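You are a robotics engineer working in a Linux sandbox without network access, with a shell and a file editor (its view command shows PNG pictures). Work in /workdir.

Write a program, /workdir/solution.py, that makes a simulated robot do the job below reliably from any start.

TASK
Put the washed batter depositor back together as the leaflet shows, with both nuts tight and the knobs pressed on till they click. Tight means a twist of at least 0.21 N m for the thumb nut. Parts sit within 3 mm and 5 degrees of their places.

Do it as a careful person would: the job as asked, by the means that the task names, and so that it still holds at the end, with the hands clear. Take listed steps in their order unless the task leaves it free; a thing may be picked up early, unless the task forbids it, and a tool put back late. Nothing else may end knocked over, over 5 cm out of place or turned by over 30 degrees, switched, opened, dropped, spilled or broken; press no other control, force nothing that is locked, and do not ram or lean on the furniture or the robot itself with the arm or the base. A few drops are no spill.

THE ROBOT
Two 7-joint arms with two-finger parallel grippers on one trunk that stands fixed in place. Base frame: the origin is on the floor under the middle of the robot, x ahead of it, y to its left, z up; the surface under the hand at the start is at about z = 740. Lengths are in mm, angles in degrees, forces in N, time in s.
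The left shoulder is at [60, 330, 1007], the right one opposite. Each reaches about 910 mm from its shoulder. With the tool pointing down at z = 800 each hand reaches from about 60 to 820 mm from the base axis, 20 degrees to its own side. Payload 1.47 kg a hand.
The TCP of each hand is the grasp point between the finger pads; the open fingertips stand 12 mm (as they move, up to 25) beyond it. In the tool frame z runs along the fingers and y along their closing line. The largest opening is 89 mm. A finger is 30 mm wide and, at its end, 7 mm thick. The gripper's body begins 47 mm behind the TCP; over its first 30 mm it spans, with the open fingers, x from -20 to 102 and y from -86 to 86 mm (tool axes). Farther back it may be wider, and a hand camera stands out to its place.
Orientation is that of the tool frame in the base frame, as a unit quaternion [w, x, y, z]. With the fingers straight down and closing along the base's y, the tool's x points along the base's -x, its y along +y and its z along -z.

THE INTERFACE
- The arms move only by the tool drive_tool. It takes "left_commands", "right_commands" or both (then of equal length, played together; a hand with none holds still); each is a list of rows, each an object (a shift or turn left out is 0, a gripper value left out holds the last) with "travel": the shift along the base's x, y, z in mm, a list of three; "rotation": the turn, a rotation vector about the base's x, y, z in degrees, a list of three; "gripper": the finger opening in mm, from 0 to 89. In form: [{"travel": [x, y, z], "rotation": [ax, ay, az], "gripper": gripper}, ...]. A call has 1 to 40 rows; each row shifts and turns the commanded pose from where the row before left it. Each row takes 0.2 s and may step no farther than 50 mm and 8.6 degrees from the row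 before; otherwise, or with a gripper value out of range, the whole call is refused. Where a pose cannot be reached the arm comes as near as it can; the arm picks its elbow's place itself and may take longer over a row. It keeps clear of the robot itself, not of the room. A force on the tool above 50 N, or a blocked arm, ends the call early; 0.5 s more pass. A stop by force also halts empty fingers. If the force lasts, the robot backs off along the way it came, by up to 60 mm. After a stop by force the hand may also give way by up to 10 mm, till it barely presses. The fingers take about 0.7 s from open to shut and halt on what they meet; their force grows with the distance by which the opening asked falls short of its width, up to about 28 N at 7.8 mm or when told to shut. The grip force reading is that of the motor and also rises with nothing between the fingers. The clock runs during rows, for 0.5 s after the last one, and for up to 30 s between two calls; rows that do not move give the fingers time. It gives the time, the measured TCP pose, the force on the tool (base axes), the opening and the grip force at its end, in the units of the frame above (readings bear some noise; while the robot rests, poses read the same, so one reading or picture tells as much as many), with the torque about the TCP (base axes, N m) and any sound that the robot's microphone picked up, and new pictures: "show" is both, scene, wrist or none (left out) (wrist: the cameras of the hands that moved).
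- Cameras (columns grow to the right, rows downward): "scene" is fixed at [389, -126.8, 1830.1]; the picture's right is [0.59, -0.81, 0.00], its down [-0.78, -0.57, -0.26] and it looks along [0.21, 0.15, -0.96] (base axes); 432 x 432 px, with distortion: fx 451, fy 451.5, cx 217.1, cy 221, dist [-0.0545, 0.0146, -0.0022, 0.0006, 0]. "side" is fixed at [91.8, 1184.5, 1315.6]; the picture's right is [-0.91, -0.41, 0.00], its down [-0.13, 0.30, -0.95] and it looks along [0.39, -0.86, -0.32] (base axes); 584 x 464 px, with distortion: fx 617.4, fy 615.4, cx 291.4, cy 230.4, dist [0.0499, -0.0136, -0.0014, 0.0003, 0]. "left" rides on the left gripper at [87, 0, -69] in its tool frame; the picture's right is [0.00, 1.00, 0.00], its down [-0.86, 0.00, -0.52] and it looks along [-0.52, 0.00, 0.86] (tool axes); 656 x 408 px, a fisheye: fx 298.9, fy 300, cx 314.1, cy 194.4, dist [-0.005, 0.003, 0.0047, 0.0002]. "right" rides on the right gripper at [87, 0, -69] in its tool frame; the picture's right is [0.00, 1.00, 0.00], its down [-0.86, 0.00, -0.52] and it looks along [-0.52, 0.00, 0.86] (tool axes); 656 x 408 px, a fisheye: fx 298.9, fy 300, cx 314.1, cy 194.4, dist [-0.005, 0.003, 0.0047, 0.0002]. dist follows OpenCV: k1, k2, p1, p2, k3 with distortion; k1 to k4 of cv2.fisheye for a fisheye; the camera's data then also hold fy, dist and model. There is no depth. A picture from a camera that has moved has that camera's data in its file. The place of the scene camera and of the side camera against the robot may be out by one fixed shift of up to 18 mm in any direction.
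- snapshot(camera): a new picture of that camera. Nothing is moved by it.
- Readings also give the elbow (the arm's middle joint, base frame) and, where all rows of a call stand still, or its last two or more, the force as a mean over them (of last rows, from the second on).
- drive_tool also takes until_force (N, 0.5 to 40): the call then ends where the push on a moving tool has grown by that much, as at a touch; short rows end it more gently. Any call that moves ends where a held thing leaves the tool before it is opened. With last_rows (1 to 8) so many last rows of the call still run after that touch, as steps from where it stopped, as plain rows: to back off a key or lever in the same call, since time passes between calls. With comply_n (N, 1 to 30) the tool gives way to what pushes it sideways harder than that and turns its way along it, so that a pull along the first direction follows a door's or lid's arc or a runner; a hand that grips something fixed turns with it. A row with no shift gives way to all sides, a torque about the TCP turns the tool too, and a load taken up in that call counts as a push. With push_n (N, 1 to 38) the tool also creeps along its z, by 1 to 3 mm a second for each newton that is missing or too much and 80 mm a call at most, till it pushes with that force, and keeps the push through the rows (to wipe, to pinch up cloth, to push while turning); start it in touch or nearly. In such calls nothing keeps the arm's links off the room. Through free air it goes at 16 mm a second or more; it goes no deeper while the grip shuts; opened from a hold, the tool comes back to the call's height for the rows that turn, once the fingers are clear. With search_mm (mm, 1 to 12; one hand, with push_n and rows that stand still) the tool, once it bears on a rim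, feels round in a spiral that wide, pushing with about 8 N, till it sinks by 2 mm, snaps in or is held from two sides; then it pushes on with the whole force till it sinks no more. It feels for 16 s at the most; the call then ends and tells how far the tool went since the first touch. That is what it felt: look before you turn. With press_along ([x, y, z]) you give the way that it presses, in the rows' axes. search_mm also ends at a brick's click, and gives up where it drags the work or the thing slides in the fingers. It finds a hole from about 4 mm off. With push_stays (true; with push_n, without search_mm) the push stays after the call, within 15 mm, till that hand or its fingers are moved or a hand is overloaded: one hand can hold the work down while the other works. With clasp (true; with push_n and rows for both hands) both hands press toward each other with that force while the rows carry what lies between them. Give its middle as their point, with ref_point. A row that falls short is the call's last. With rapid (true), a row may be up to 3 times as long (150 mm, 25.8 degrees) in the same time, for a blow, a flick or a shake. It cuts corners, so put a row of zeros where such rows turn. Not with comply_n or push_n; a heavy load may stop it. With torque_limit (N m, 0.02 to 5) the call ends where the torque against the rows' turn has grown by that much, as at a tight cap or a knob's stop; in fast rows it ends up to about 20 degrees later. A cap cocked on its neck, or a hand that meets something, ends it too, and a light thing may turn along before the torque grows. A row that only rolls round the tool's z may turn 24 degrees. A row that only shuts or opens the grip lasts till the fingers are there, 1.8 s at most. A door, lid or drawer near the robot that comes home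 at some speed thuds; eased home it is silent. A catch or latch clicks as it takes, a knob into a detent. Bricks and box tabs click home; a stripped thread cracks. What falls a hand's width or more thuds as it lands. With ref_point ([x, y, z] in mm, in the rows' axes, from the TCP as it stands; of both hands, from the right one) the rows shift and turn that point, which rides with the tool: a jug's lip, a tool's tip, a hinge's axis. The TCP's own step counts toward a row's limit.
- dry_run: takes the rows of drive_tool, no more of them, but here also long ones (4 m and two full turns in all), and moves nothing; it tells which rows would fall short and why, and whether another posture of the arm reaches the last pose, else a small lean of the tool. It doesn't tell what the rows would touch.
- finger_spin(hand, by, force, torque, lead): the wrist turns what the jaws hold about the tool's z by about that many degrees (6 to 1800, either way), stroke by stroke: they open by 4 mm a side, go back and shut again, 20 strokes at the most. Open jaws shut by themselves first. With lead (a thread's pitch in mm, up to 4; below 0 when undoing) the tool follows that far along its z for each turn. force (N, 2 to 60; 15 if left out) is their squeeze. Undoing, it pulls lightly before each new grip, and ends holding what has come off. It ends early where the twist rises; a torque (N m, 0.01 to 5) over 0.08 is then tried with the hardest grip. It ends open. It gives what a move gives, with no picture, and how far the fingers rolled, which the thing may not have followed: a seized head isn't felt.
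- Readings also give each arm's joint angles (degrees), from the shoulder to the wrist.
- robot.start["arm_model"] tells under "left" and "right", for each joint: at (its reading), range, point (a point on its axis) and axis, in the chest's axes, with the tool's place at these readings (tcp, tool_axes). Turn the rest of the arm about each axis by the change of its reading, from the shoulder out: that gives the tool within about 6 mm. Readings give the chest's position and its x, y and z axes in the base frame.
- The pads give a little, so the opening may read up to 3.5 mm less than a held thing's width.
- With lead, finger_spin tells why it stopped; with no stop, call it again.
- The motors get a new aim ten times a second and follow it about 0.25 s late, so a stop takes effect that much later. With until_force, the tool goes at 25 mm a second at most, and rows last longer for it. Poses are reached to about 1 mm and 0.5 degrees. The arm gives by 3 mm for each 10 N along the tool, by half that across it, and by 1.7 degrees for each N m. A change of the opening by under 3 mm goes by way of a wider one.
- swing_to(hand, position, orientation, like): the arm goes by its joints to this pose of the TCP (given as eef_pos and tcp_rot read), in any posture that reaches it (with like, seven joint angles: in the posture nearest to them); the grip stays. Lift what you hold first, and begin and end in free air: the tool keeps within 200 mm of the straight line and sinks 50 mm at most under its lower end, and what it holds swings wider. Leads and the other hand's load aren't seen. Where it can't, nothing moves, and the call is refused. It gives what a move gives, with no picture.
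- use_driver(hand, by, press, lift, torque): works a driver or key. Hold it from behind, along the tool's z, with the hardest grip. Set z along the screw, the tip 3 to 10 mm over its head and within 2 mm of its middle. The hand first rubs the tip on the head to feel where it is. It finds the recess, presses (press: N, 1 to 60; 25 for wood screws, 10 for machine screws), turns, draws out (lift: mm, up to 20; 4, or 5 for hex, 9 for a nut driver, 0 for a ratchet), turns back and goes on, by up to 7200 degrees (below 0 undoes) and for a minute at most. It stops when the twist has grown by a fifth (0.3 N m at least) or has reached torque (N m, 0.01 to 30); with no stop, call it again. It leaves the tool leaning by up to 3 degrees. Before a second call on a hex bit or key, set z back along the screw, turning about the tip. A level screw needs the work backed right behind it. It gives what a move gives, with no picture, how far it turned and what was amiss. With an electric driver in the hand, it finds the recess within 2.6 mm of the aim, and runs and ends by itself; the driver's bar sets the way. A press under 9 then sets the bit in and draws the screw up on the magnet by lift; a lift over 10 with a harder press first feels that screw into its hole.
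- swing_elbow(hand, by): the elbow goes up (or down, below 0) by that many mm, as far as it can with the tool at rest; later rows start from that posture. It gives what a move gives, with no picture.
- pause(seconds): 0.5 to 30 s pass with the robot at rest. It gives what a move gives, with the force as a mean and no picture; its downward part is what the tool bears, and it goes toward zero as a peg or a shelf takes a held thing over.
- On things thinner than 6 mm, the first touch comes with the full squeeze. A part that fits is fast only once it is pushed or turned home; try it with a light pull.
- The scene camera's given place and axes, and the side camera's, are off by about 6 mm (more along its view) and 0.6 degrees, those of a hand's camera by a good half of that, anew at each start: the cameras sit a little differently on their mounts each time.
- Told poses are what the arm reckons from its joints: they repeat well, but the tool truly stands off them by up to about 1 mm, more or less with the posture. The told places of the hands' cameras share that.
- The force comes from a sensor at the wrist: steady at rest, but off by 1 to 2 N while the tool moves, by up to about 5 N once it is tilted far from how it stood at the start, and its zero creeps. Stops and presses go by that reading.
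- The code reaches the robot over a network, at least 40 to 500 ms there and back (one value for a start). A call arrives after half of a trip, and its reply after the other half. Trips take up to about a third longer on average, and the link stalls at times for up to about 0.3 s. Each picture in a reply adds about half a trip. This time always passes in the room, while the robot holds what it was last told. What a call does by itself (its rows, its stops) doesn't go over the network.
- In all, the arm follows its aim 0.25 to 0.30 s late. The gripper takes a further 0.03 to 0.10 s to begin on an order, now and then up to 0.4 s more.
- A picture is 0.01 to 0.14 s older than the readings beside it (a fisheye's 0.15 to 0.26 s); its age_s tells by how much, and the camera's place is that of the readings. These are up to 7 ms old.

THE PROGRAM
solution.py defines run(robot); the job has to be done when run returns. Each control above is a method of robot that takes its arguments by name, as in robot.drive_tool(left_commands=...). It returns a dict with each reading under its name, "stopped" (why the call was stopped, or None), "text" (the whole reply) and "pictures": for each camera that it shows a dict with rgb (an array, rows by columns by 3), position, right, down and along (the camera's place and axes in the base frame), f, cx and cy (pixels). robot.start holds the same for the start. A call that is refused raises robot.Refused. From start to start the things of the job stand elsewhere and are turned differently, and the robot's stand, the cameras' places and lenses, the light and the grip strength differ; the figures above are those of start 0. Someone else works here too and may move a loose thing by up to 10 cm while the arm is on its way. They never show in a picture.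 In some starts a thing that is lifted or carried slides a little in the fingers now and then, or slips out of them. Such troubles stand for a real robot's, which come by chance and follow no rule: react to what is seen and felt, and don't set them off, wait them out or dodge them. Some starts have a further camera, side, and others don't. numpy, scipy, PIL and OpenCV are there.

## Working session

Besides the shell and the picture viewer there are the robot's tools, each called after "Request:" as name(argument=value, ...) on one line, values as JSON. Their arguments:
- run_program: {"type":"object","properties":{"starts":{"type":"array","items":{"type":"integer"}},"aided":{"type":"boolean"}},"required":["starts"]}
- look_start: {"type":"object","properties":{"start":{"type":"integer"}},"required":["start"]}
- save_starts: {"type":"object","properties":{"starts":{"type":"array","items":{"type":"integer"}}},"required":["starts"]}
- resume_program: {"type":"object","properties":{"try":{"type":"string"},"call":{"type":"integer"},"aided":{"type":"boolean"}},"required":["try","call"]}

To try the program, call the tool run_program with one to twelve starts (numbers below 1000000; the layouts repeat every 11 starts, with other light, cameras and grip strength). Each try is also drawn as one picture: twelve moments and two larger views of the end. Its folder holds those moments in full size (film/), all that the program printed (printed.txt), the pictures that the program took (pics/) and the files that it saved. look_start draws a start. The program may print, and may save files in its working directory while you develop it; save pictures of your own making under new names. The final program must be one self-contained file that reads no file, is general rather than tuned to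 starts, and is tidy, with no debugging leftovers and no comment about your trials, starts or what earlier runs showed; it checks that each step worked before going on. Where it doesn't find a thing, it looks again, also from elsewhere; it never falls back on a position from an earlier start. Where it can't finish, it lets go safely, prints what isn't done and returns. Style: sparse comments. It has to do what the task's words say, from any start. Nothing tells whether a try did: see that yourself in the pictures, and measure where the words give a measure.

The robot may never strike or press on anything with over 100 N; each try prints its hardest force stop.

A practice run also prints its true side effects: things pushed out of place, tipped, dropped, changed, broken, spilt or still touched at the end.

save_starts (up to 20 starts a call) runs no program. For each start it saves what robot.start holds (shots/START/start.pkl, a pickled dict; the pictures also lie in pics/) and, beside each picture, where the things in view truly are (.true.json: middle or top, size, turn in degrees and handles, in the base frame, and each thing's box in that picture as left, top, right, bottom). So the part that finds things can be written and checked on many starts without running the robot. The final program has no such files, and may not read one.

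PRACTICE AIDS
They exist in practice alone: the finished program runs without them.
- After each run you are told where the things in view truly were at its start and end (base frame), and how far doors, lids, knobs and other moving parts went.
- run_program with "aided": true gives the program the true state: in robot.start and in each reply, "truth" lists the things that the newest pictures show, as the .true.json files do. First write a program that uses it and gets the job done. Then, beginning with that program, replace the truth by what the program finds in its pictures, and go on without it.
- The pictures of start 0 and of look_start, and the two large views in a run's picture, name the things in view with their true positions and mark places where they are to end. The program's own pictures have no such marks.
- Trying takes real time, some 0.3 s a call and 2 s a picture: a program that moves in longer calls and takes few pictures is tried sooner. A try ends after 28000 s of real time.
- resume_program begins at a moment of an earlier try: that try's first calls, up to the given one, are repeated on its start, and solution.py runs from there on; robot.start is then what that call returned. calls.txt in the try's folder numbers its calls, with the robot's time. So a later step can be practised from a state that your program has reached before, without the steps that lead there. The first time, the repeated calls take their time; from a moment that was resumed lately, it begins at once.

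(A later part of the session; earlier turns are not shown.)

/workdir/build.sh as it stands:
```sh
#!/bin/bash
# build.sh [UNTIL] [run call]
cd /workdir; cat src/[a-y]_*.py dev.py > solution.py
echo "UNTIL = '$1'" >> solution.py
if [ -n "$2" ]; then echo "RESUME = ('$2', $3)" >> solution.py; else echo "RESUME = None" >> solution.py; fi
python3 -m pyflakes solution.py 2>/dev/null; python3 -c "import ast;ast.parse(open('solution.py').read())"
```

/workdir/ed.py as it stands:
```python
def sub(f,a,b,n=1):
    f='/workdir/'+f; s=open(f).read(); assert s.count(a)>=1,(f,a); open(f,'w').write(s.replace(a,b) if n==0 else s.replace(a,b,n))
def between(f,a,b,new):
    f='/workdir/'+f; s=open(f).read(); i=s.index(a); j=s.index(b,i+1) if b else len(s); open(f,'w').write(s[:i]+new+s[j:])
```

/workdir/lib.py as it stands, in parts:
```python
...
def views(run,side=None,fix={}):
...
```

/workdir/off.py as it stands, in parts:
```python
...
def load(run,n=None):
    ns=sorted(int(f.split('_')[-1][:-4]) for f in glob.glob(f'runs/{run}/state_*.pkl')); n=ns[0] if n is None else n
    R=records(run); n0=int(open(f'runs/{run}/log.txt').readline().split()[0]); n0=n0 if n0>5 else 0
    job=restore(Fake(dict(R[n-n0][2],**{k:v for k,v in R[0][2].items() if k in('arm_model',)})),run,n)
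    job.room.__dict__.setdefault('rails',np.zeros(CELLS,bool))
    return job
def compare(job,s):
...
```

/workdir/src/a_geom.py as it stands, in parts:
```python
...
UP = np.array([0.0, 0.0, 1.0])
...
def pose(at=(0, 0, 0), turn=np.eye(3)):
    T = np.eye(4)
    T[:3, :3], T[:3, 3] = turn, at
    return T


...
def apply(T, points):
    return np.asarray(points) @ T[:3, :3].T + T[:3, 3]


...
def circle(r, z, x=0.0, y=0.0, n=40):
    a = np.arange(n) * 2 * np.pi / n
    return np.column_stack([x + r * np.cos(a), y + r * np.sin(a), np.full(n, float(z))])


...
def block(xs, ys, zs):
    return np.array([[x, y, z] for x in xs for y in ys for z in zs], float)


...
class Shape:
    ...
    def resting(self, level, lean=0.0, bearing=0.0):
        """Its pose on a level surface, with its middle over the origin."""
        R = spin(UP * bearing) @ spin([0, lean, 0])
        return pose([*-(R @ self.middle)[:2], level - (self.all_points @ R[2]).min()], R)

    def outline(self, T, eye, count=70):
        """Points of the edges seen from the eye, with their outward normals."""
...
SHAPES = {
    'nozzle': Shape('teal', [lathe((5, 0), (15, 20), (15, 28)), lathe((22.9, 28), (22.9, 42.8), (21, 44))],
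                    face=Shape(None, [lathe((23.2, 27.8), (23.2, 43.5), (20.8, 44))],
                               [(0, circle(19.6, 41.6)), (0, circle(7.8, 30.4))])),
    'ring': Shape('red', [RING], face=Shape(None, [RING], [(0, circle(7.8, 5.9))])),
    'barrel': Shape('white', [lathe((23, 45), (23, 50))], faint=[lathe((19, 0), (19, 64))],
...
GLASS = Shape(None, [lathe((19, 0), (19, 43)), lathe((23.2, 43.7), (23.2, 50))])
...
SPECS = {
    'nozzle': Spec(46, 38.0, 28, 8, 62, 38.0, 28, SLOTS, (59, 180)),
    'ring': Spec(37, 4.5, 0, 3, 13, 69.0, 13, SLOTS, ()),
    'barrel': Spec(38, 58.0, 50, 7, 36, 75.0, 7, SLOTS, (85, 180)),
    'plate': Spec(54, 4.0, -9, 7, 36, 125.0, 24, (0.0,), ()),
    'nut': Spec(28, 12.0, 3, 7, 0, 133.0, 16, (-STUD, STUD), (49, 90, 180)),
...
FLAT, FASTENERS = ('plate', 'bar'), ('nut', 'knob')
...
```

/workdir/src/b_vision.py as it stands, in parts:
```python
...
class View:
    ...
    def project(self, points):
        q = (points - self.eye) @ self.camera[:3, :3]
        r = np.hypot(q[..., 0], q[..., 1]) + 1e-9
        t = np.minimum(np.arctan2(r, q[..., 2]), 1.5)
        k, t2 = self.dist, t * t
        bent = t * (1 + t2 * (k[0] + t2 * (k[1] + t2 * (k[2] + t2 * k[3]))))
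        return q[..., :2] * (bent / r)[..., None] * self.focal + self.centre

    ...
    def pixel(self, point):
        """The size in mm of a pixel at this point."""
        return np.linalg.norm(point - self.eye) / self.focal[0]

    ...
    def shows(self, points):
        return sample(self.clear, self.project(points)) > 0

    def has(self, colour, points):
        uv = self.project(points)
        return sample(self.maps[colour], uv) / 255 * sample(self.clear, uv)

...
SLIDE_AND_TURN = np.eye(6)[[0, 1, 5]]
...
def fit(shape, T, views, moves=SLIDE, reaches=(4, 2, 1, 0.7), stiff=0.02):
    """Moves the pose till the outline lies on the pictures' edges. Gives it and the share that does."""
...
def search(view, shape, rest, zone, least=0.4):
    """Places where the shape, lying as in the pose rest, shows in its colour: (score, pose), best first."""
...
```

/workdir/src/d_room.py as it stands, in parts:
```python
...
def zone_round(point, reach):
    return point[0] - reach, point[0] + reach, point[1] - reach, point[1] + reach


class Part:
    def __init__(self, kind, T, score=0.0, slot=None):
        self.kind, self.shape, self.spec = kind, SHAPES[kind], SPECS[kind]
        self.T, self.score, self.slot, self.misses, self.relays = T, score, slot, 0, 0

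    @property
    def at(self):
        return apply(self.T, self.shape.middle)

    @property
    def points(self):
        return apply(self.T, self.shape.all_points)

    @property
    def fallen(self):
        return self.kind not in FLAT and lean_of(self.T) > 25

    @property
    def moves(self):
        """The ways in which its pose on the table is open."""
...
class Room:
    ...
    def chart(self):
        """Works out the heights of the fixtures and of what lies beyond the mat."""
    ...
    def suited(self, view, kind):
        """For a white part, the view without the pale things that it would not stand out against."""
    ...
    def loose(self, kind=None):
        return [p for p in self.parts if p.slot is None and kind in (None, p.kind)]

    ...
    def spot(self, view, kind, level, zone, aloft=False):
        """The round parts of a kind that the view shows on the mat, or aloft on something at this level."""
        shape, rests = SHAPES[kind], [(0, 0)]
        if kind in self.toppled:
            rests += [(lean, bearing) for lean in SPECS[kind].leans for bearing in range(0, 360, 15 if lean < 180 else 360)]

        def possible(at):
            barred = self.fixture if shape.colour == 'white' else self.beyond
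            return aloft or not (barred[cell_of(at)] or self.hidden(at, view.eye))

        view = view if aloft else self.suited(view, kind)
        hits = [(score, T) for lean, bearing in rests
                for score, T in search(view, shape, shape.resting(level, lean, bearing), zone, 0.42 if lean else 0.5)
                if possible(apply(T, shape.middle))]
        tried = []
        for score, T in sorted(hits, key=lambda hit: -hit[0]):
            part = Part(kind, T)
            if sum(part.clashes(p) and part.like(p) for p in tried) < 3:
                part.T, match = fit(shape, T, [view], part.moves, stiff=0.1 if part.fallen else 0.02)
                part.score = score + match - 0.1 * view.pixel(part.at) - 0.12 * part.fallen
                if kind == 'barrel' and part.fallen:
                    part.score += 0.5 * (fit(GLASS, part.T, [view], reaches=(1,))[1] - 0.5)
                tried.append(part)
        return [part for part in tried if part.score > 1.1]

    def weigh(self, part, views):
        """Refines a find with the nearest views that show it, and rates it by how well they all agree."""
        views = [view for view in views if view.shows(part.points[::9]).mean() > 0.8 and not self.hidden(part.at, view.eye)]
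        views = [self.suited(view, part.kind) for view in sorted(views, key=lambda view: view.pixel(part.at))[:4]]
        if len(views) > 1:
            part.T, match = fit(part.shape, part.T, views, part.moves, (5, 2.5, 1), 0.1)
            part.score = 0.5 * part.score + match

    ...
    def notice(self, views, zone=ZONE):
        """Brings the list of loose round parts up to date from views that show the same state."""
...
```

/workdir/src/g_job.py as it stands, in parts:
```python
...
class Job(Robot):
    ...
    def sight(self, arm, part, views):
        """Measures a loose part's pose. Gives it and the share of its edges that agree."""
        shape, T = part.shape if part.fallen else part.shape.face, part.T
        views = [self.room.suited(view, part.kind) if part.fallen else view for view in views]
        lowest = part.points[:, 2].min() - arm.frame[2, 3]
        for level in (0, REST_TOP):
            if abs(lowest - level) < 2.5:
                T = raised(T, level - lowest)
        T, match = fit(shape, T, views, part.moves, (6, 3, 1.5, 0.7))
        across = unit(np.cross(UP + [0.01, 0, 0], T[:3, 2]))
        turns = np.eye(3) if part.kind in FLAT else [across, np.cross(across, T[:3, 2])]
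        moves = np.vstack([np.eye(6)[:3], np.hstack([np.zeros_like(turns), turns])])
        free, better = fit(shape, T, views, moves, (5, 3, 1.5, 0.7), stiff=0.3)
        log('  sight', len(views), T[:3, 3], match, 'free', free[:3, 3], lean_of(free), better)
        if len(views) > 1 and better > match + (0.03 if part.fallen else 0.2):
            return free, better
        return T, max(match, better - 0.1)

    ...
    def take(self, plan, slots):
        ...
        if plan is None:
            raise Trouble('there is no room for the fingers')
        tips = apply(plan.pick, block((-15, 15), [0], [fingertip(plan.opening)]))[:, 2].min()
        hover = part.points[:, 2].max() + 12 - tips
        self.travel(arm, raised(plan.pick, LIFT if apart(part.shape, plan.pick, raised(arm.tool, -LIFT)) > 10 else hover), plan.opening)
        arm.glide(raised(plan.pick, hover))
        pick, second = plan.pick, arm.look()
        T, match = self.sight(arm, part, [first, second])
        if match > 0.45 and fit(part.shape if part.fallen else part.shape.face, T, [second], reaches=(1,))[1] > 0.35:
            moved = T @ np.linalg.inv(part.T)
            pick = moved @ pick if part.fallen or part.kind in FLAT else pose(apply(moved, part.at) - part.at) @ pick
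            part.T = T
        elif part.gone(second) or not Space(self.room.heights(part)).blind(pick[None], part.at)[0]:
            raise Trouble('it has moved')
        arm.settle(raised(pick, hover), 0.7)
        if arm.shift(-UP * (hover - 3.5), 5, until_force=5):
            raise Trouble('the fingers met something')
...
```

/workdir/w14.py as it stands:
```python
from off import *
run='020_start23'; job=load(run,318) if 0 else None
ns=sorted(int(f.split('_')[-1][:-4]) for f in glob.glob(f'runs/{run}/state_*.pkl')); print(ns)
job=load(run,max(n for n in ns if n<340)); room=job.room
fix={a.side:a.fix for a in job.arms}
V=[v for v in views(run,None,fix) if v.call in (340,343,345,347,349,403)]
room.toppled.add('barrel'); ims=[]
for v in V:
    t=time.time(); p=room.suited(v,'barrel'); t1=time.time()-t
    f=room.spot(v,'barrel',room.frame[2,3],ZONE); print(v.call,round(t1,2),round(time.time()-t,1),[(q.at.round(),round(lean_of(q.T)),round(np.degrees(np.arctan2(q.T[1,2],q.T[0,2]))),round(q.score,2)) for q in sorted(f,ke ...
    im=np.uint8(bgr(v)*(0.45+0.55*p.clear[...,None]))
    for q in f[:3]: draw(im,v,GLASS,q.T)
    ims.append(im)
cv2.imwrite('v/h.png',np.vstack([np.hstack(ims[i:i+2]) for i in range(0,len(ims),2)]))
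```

View /workdir/v/h.png

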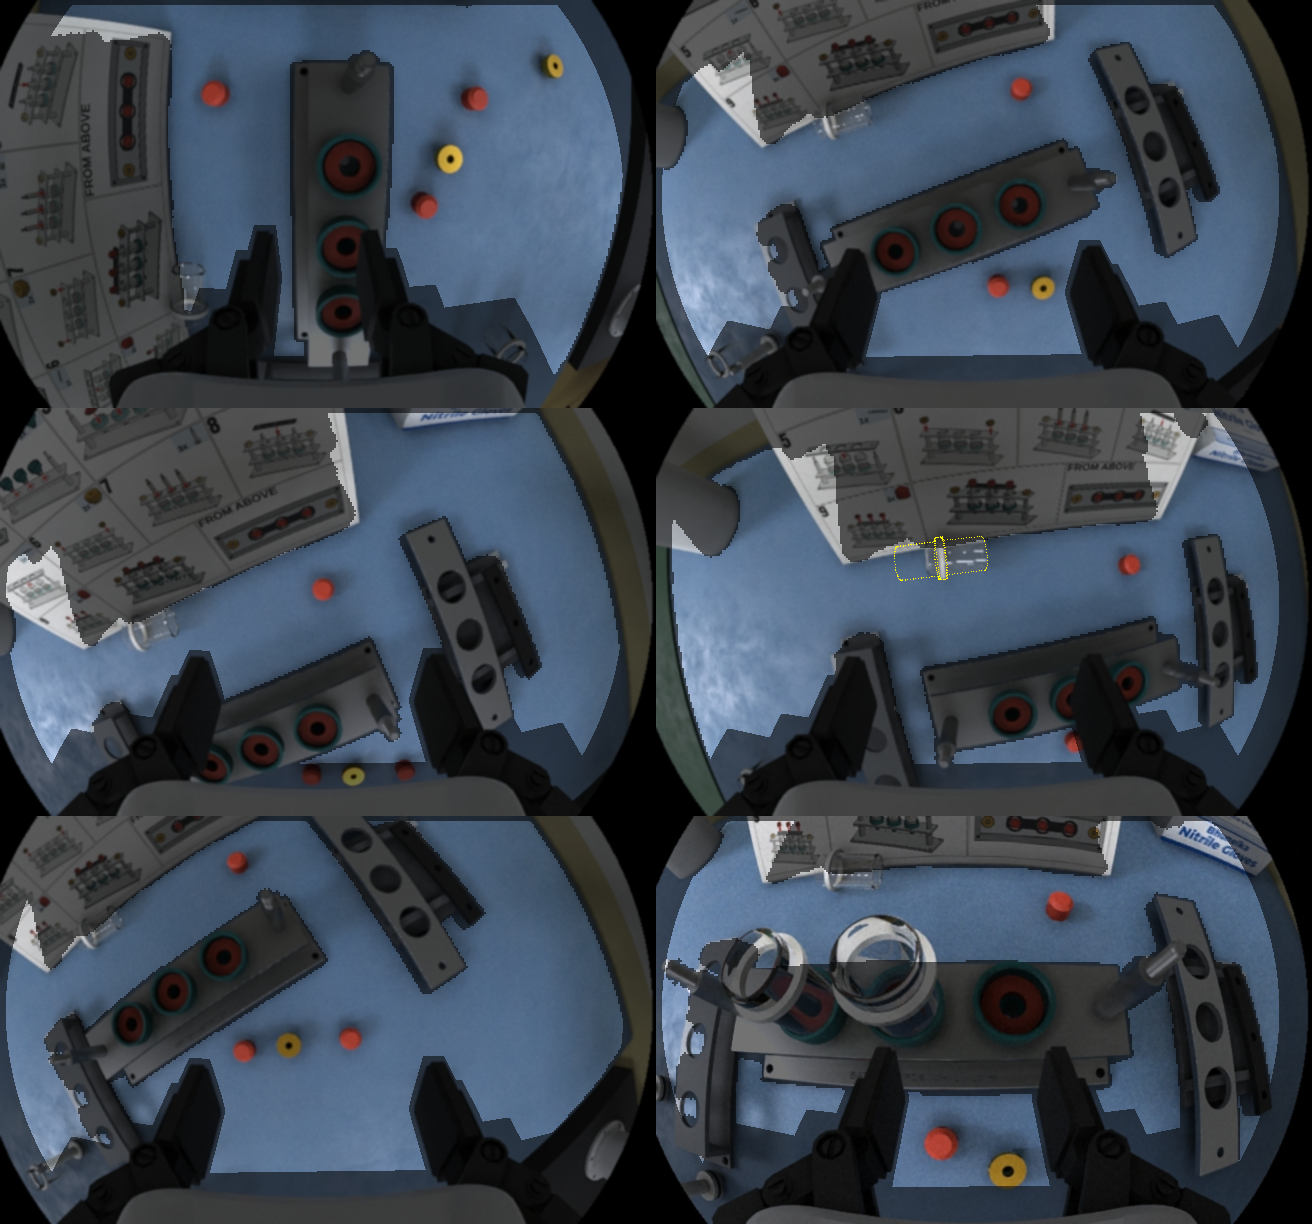

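```bash
cd /workdir && cat > w15.py <<'E'
from off import *
run='020_start23'; job=load(run,321); room=job.room
fix={a.side:a.fix for a in job.arms}
V=[v for v in views(run,None,fix) if v.call in (340,343,345,347,349,403)]
sh=SHAPES['barrel']; T0=pose((844,222,0))@sh.resting(room.frame[2,3],85,90)
P=[room.suited(v,'barrel') for v in V]
part=Part('barrel',T0)
for name,T0 in (('true',T0),('opp',pose((844,222,0))@sh.resting(room.frame[2,3],85,-90))):
    part=Part('barrel',T0)
    T,m=fit(GLASS,T0,P[1:],part.moves,(5,3,1.5,1),0.1); print(name,apply(T,sh.middle),T[:3,2],m,[ (round(fit(GLASS,T,[p],reaches=(1,))[1],2),round(fit(sh,T,[p],reaches=(1,))[1],2)) for p in P])
    if name=='true': TT=T
ims=[]
for v in V:
    c=v.project(apply(TT,UP*32)); s=4; w=52
    M=np.float32([[s,0,-(c[0]-w)*s+(s-1)/2],[0,s,-(c[1]-w)*s+(s-1)/2]])
    im=cv2.warpAffine(bgr(v,110),M,(2*w*s,2*w*s),flags=cv2.INTER_CUBIC)
    Pn,N=GLASS.outline(TT,v.eye,60)
    for p in v.project(Pn): cv2.circle(im,tuple(np.int32(np.round(M@[*p,1]))),1,(0,255,255),-1)
    ims.append(im)
cv2.imwrite('v/h.png',np.vstack([np.hstack(ims[i:i+3]) for i in range(0,len(ims),3)]))
E
python3 w15.py
```

```text
true [845.04 222.91 765.23] [0.03 0.99 0.16] 0.551594746716698 [(np.float64(0.33), np.float64(0.18)), (np.float64(0.61), np.float64(0.7)), (np.float64(0.61), np.float64(0.69)), (np.float64(0.42), np.float64(0.86)), (np.float64(0.73), np.float64(0.76)), (np.float64(0.54), np.float64(0.59))]
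opp [845.71 225.21 759.83] [ 0.09 -0.99 -0.08] 0.2610062893081761 [(0.0, np.float64(0.2)), (np.float64(0.35), np.float64(0.36)), (np.float64(0.29), np.float64(0.3)), (np.float64(0.25), np.float64(0.3)), (np.float64(0.32), np.float64(0.43)), (np.float64(0.34), np.float64(0.39))]
```

View /workdir/v/h.png

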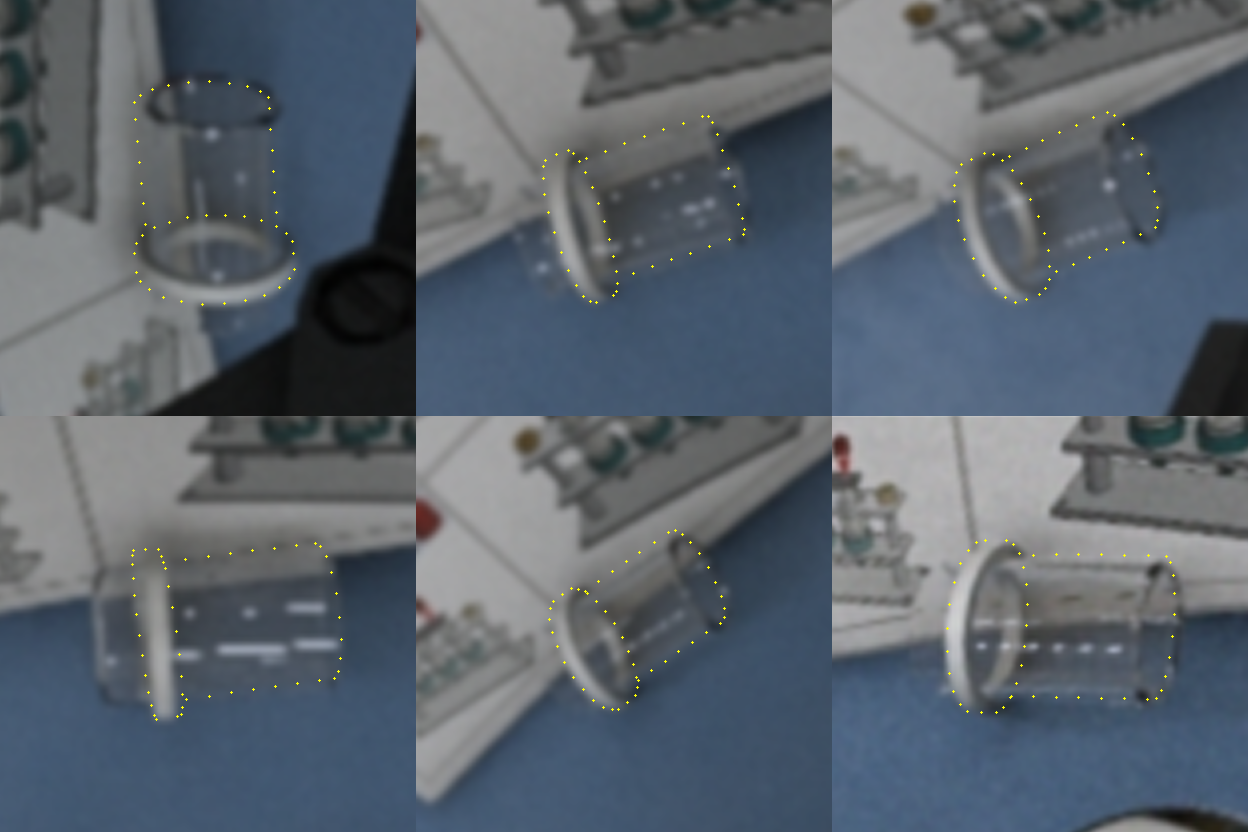

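```bash
cd /workdir && cat >> w15.py <<'E'
lv=room.frame[2,3]
for v,p in zip(V,P):
    out=[]
    for b in (75,80,85,90,95,100,105):
        h=search(p,sh,sh.resting(lv,85,b),zone_round((844,222),30),0.1)
        out.append(round(h[0][0],2) if h else 0)
    print(v.call,round(v.pixel(T0[:3,3]),2),np.array(out))
E
python3 w15.py | tail -6
```

```text
340 1.29 [0.15 0.17 0.17 0.17 0.   0.   0.2 ]
343 1.33 [0.52 0.51 0.57 0.5  0.43 0.42 0.49]
345 1.41 [0.58 0.6  0.61 0.58 0.5  0.42 0.35]
347 1.13 [0.53 0.55 0.54 0.56 0.54 0.53 0.54]
349 1.63 [0.4  0.45 0.44 0.46 0.41 0.38 0.37]
403 1.2 [0.42 0.48 0.48 0.49 0.46 0.43 0.43]
```

```bash
cd /workdir && python3 - <<'E'
from ed import *
sub('src/d_room.py','''                part.score = score + match - 0.1 * view.pixel(part.at) - 0.12 * part.fallen
                if kind == 'barrel' and part.fallen:
                    part.score += 0.5 * (fit(GLASS, part.T, [view], reaches=(1,))[1] - 0.5)
''','''                if part.form is GLASS:
                    part.T, glass = fit(GLASS, part.T, [view], SLIDE_AND_TURN, (2, 1), 0.1)
                    match = 0.5 * match + glass
                part.score = score + match - 0.1 * view.pixel(part.at) - 0.12 * part.fallen
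''')
sub('src/d_room.py','''    @property
    def moves(self):''','''    @property
    def form(self):
        """The shape by which its pose is measured."""
        return GLASS if self.kind == 'barrel' and self.fallen else self.shape if self.fallen else self.shape.face

    @property
    def moves(self):''')
sub('src/d_room.py',"fit(part.shape, part.T, views, part.moves, (5, 2.5, 1), 0.1)","fit(part.form if part.fallen else part.shape, part.T, views, part.moves, (5, 2.5, 1), 0.1)")
sub('src/g_job.py',"shape, T = part.shape if part.fallen else part.shape.face, part.T","shape, T = part.form, part.T")
sub('src/g_job.py',"fit(part.shape if part.fallen else part.shape.face, T, [second]","fit(part.form, T, [second]")
E
python3 w14.py | cut -c1-400
cat > w3.py <<'E'
from off import *
for s in map(int,sys.argv[2:]):
    job=load(glob.glob(f'runs/0[12][80]_start{s}')[-1][5:]); t=time.time(); room=job.room
    room.parts=[]; room.rails[:]=0; room.chart()
    if sys.argv[1]=='all': room.toppled=set(SPECS)
    room.notice(job.views); t1=time.time()-t
    r=compare(job,s%11) if s<11 else ' '.join(f'{k}:'+','.join(f'{p.score:.2f}'+'L'*int(p.fallen) for p in room.loose(k)) for k in SPECS if k not in FLAT)
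    print(s,round(t1),len(room.toppled),'; '.join(x for x in r.split('; ') if 'plate' not in x and 'bar ' not in x),flush=True)
E
(python3 w3.py no 0 1 2 3 4 5 22 23 25 26 > v/a.txt &  python3 w3.py no 6 7 8 9 10 27 29 30 31 > v/b.txt; wait); cat v/a.txt v/b.txt
```

```text
[56, 81, 106, 127, 154, 179, 213, 221, 237, 256, 280, 300, 321, 349, 373, 396, 411, 428, 445, 463, 481, 499, 521, 547, 578, 605, 627, 649]
340 0.04 0.5 [(array([883., -80., 764.]), 80, -109, np.float64(1.1))]
343 0.05 1.0 [(array([845., 222., 764.]), 83, 84, np.float64(1.21)), (array([846., 222., 764.]), 84, 86, np.float64(1.17))]
345 0.05 1.3 [(array([845., 224., 764.]), 82, 87, np.float64(1.21)), (array([846., 224., 764.]), 81, 85, np.float64(1.18)), (array([845., 223., 764.]), 82, 85, np.float64(1.12))]
347 0.04 1.6 [(array([845., 222., 764.]), 80, 86, np.float64(1.2)), (array([846., 223., 764.]), 88, -94, np.float64(1.18)), (array([846., 223., 764.]), 88, -95, np.float64(1.17))]
349 0.04 0.8 [(array([847., 224., 764.]), 80, 86, np.float64(1.22))]
403 0.04 1.7 [(array([848., 224., 764.]), 80, 85, np.float64(1.14)), (array([757., 177., 764.]), 78, 41, np.float64(1.14)), (array([849., 224., 764.]), 78, 83, np.float64(1.12))]
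0 35 1 +knob [521. -61.] 0 1.86; +nut [785. -75.] 0 1.74; +nut [ 766. -172.] 0 1.53
1 32 1 barrel e=7.3 lean 0/0 s=1.58; piston e=4.3 lean 0/0 s=1.65; +knob [799.  -3.] 0 1.92; +nut [572.  57.] 0 1.80; +nut [794. 173.] 0 1.66
2 36 1 +knob [ 656. -116.] 0 1.83; +nut [532.  68.] 0 1.67; +nut [ 569. -100.] 0 1.63
3 44 1 nozzle e=0.9 lean 0/0 s=1.23; barrel e=3.7 lean 0/0 s=1.52; ring e=1.3 lean 0/0 s=0.98; +knob [ 426. -174.] 0 1.93; +nut [ 566. -199.] 0 1.59; +nut [ 772. -134.] 0 1.50
4 39 1 +knob [ 384. -113.] 0 1.87; +nut [765. -93.] 0 1.60; +nut [809. 101.] 0 1.58
5 42 1 ring e=0.3 lean 0/0 s=1.13; +knob [577.   0.] 0 1.94; +nut [ 712. -282.] 0 1.72; +nut [ 471. -226.] 0 1.56
22 41 1 nozzle:1.60,1.55,1.54L ring:1.92,1.88,1.85 barrel:1.77,1.70,1.44 nut:1.73,1.57 piston:1.86,1.79,1.52 knob:1.92,1.88,1.88
23 36 1 nozzle:1.62,1.52,1.35 ring:1.89,1.78,1.46 barrel:1.78,1.56,1.43 nut:1.74,1.57 piston:1.71,1.61,1.59 knob:1.92,1.91,1.87
25 40 1 nozzle:1.59,1.57,1.22 ring:1.93,1.90,1.00 barrel:1.58,1.52,1.47 nut:1.62,1.51 piston:1.79,1.67,1.67 knob:1.95,1.93,1.91
26 36 1 nozzle:1.59,1.48,1.46 ring:1.91,1.89,1.88 barrel:1.70,1.59,1.57 nut:1.59,1.43 piston:1.76,1.72,1.38 knob:1.92,1.86,1.82
6 31 1 +knob [ 442. -226.] 0 1.87; +nut [765.  18.] 0 1.59; +nut [ 670. -445.] 0 1.56
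7 31 1 +knob [ 695. -369.] 0 1.74; +nut [612.  -6.] 0 1.51; +nut [814.  83.] 0 1.32
8 42 1 +knob [433.  42.] 0 1.92; +nut [610.   8.] 0 1.65; +nut [798.  27.] 0 1.44
9 44 1 barrel e=5.6 lean 0/0 s=1.64; +knob [564. -77.] 0 1.95; +nut [540.  26.] 0 1.63; +nut [ 778. -104.] 0 1.53
10 43 1 piston e=4.0 lean 0/0 s=1.71; +knob [498. -34.] 0 1.83; +nut [560. 121.] 0 1.61; +nut [564. -38.] 0 1.51
27 41 1 nozzle:1.66,1.59,1.51 ring:1.88,1.77,1.20 barrel:1.65,1.63,1.46 nut:1.75,1.49 piston:1.84,1.77,1.69 knob:1.93,1.92,1.91
29 37 1 nozzle:1.60,1.47,1.41 ring:1.92,1.90,1.89 barrel:1.66,1.66,1.54 nut:1.64,1.42 piston:1.75,1.73,1.71 knob:1.90,1.88,1.87
30 39 1 nozzle:1.66,1.46,1.44 ring:1.92,1.89,1.67 barrel:1.61,1.59,1.56 nut:1.58,1.46 piston:1.74,1.58,1.55 knob:1.93,1.90,1.47
31 38 1 nozzle:1.58,1.53,1.45L ring:1.90,1.86,1.40 barrel:1.53,1.52,1.52 nut:1.61,1.60 piston:1.77,1.53,1.52 knob:1.85,1.84,1.73
```

```bash
cd /workdir && python3 - <<'E'
from ed import *
sub('src/d_room.py','''                    match = 0.5 * match + glass
''','''                    body = apply(part.T, block((-7, 0, 7), (-7, 0, 7), (10, 18, 26)))
                    match = 0.5 * match + 0.8 * glass + 0.3 * (view.shows(body) - view.has('mat', body)).mean()
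''')
E
python3 w14.py | cut -c1-400; ./build.sh none
```

```text
[56, 81, 106, 127, 154, 179, 213, 221, 237, 256, 280, 300, 321, 349, 373, 396, 411, 428, 445, 463, 481, 499, 521, 547, 578, 605, 627, 649]
340 0.05 0.6 []
343 0.05 1.2 [(array([845., 222., 764.]), 83, 84, np.float64(1.34)), (array([846., 222., 764.]), 84, 86, np.float64(1.29)), (array([848., 228., 764.]), 76, 95, np.float64(1.14))]
345 0.05 1.4 [(array([845., 224., 764.]), 82, 87, np.float64(1.36)), (array([846., 224., 764.]), 81, 85, np.float64(1.32)), (array([845., 223., 764.]), 82, 85, np.float64(1.29))]
347 0.05 1.8 [(array([845., 222., 764.]), 80, 86, np.float64(1.31)), (array([845., 222., 764.]), 88, 85, np.float64(1.19)), (array([846., 223., 764.]), 88, -94, np.float64(1.11))]
349 0.05 1.1 [(array([847., 224., 764.]), 80, 86, np.float64(1.26))]
403 0.06 2.1 [(array([848., 224., 764.]), 80, 85, np.float64(1.12))]
```

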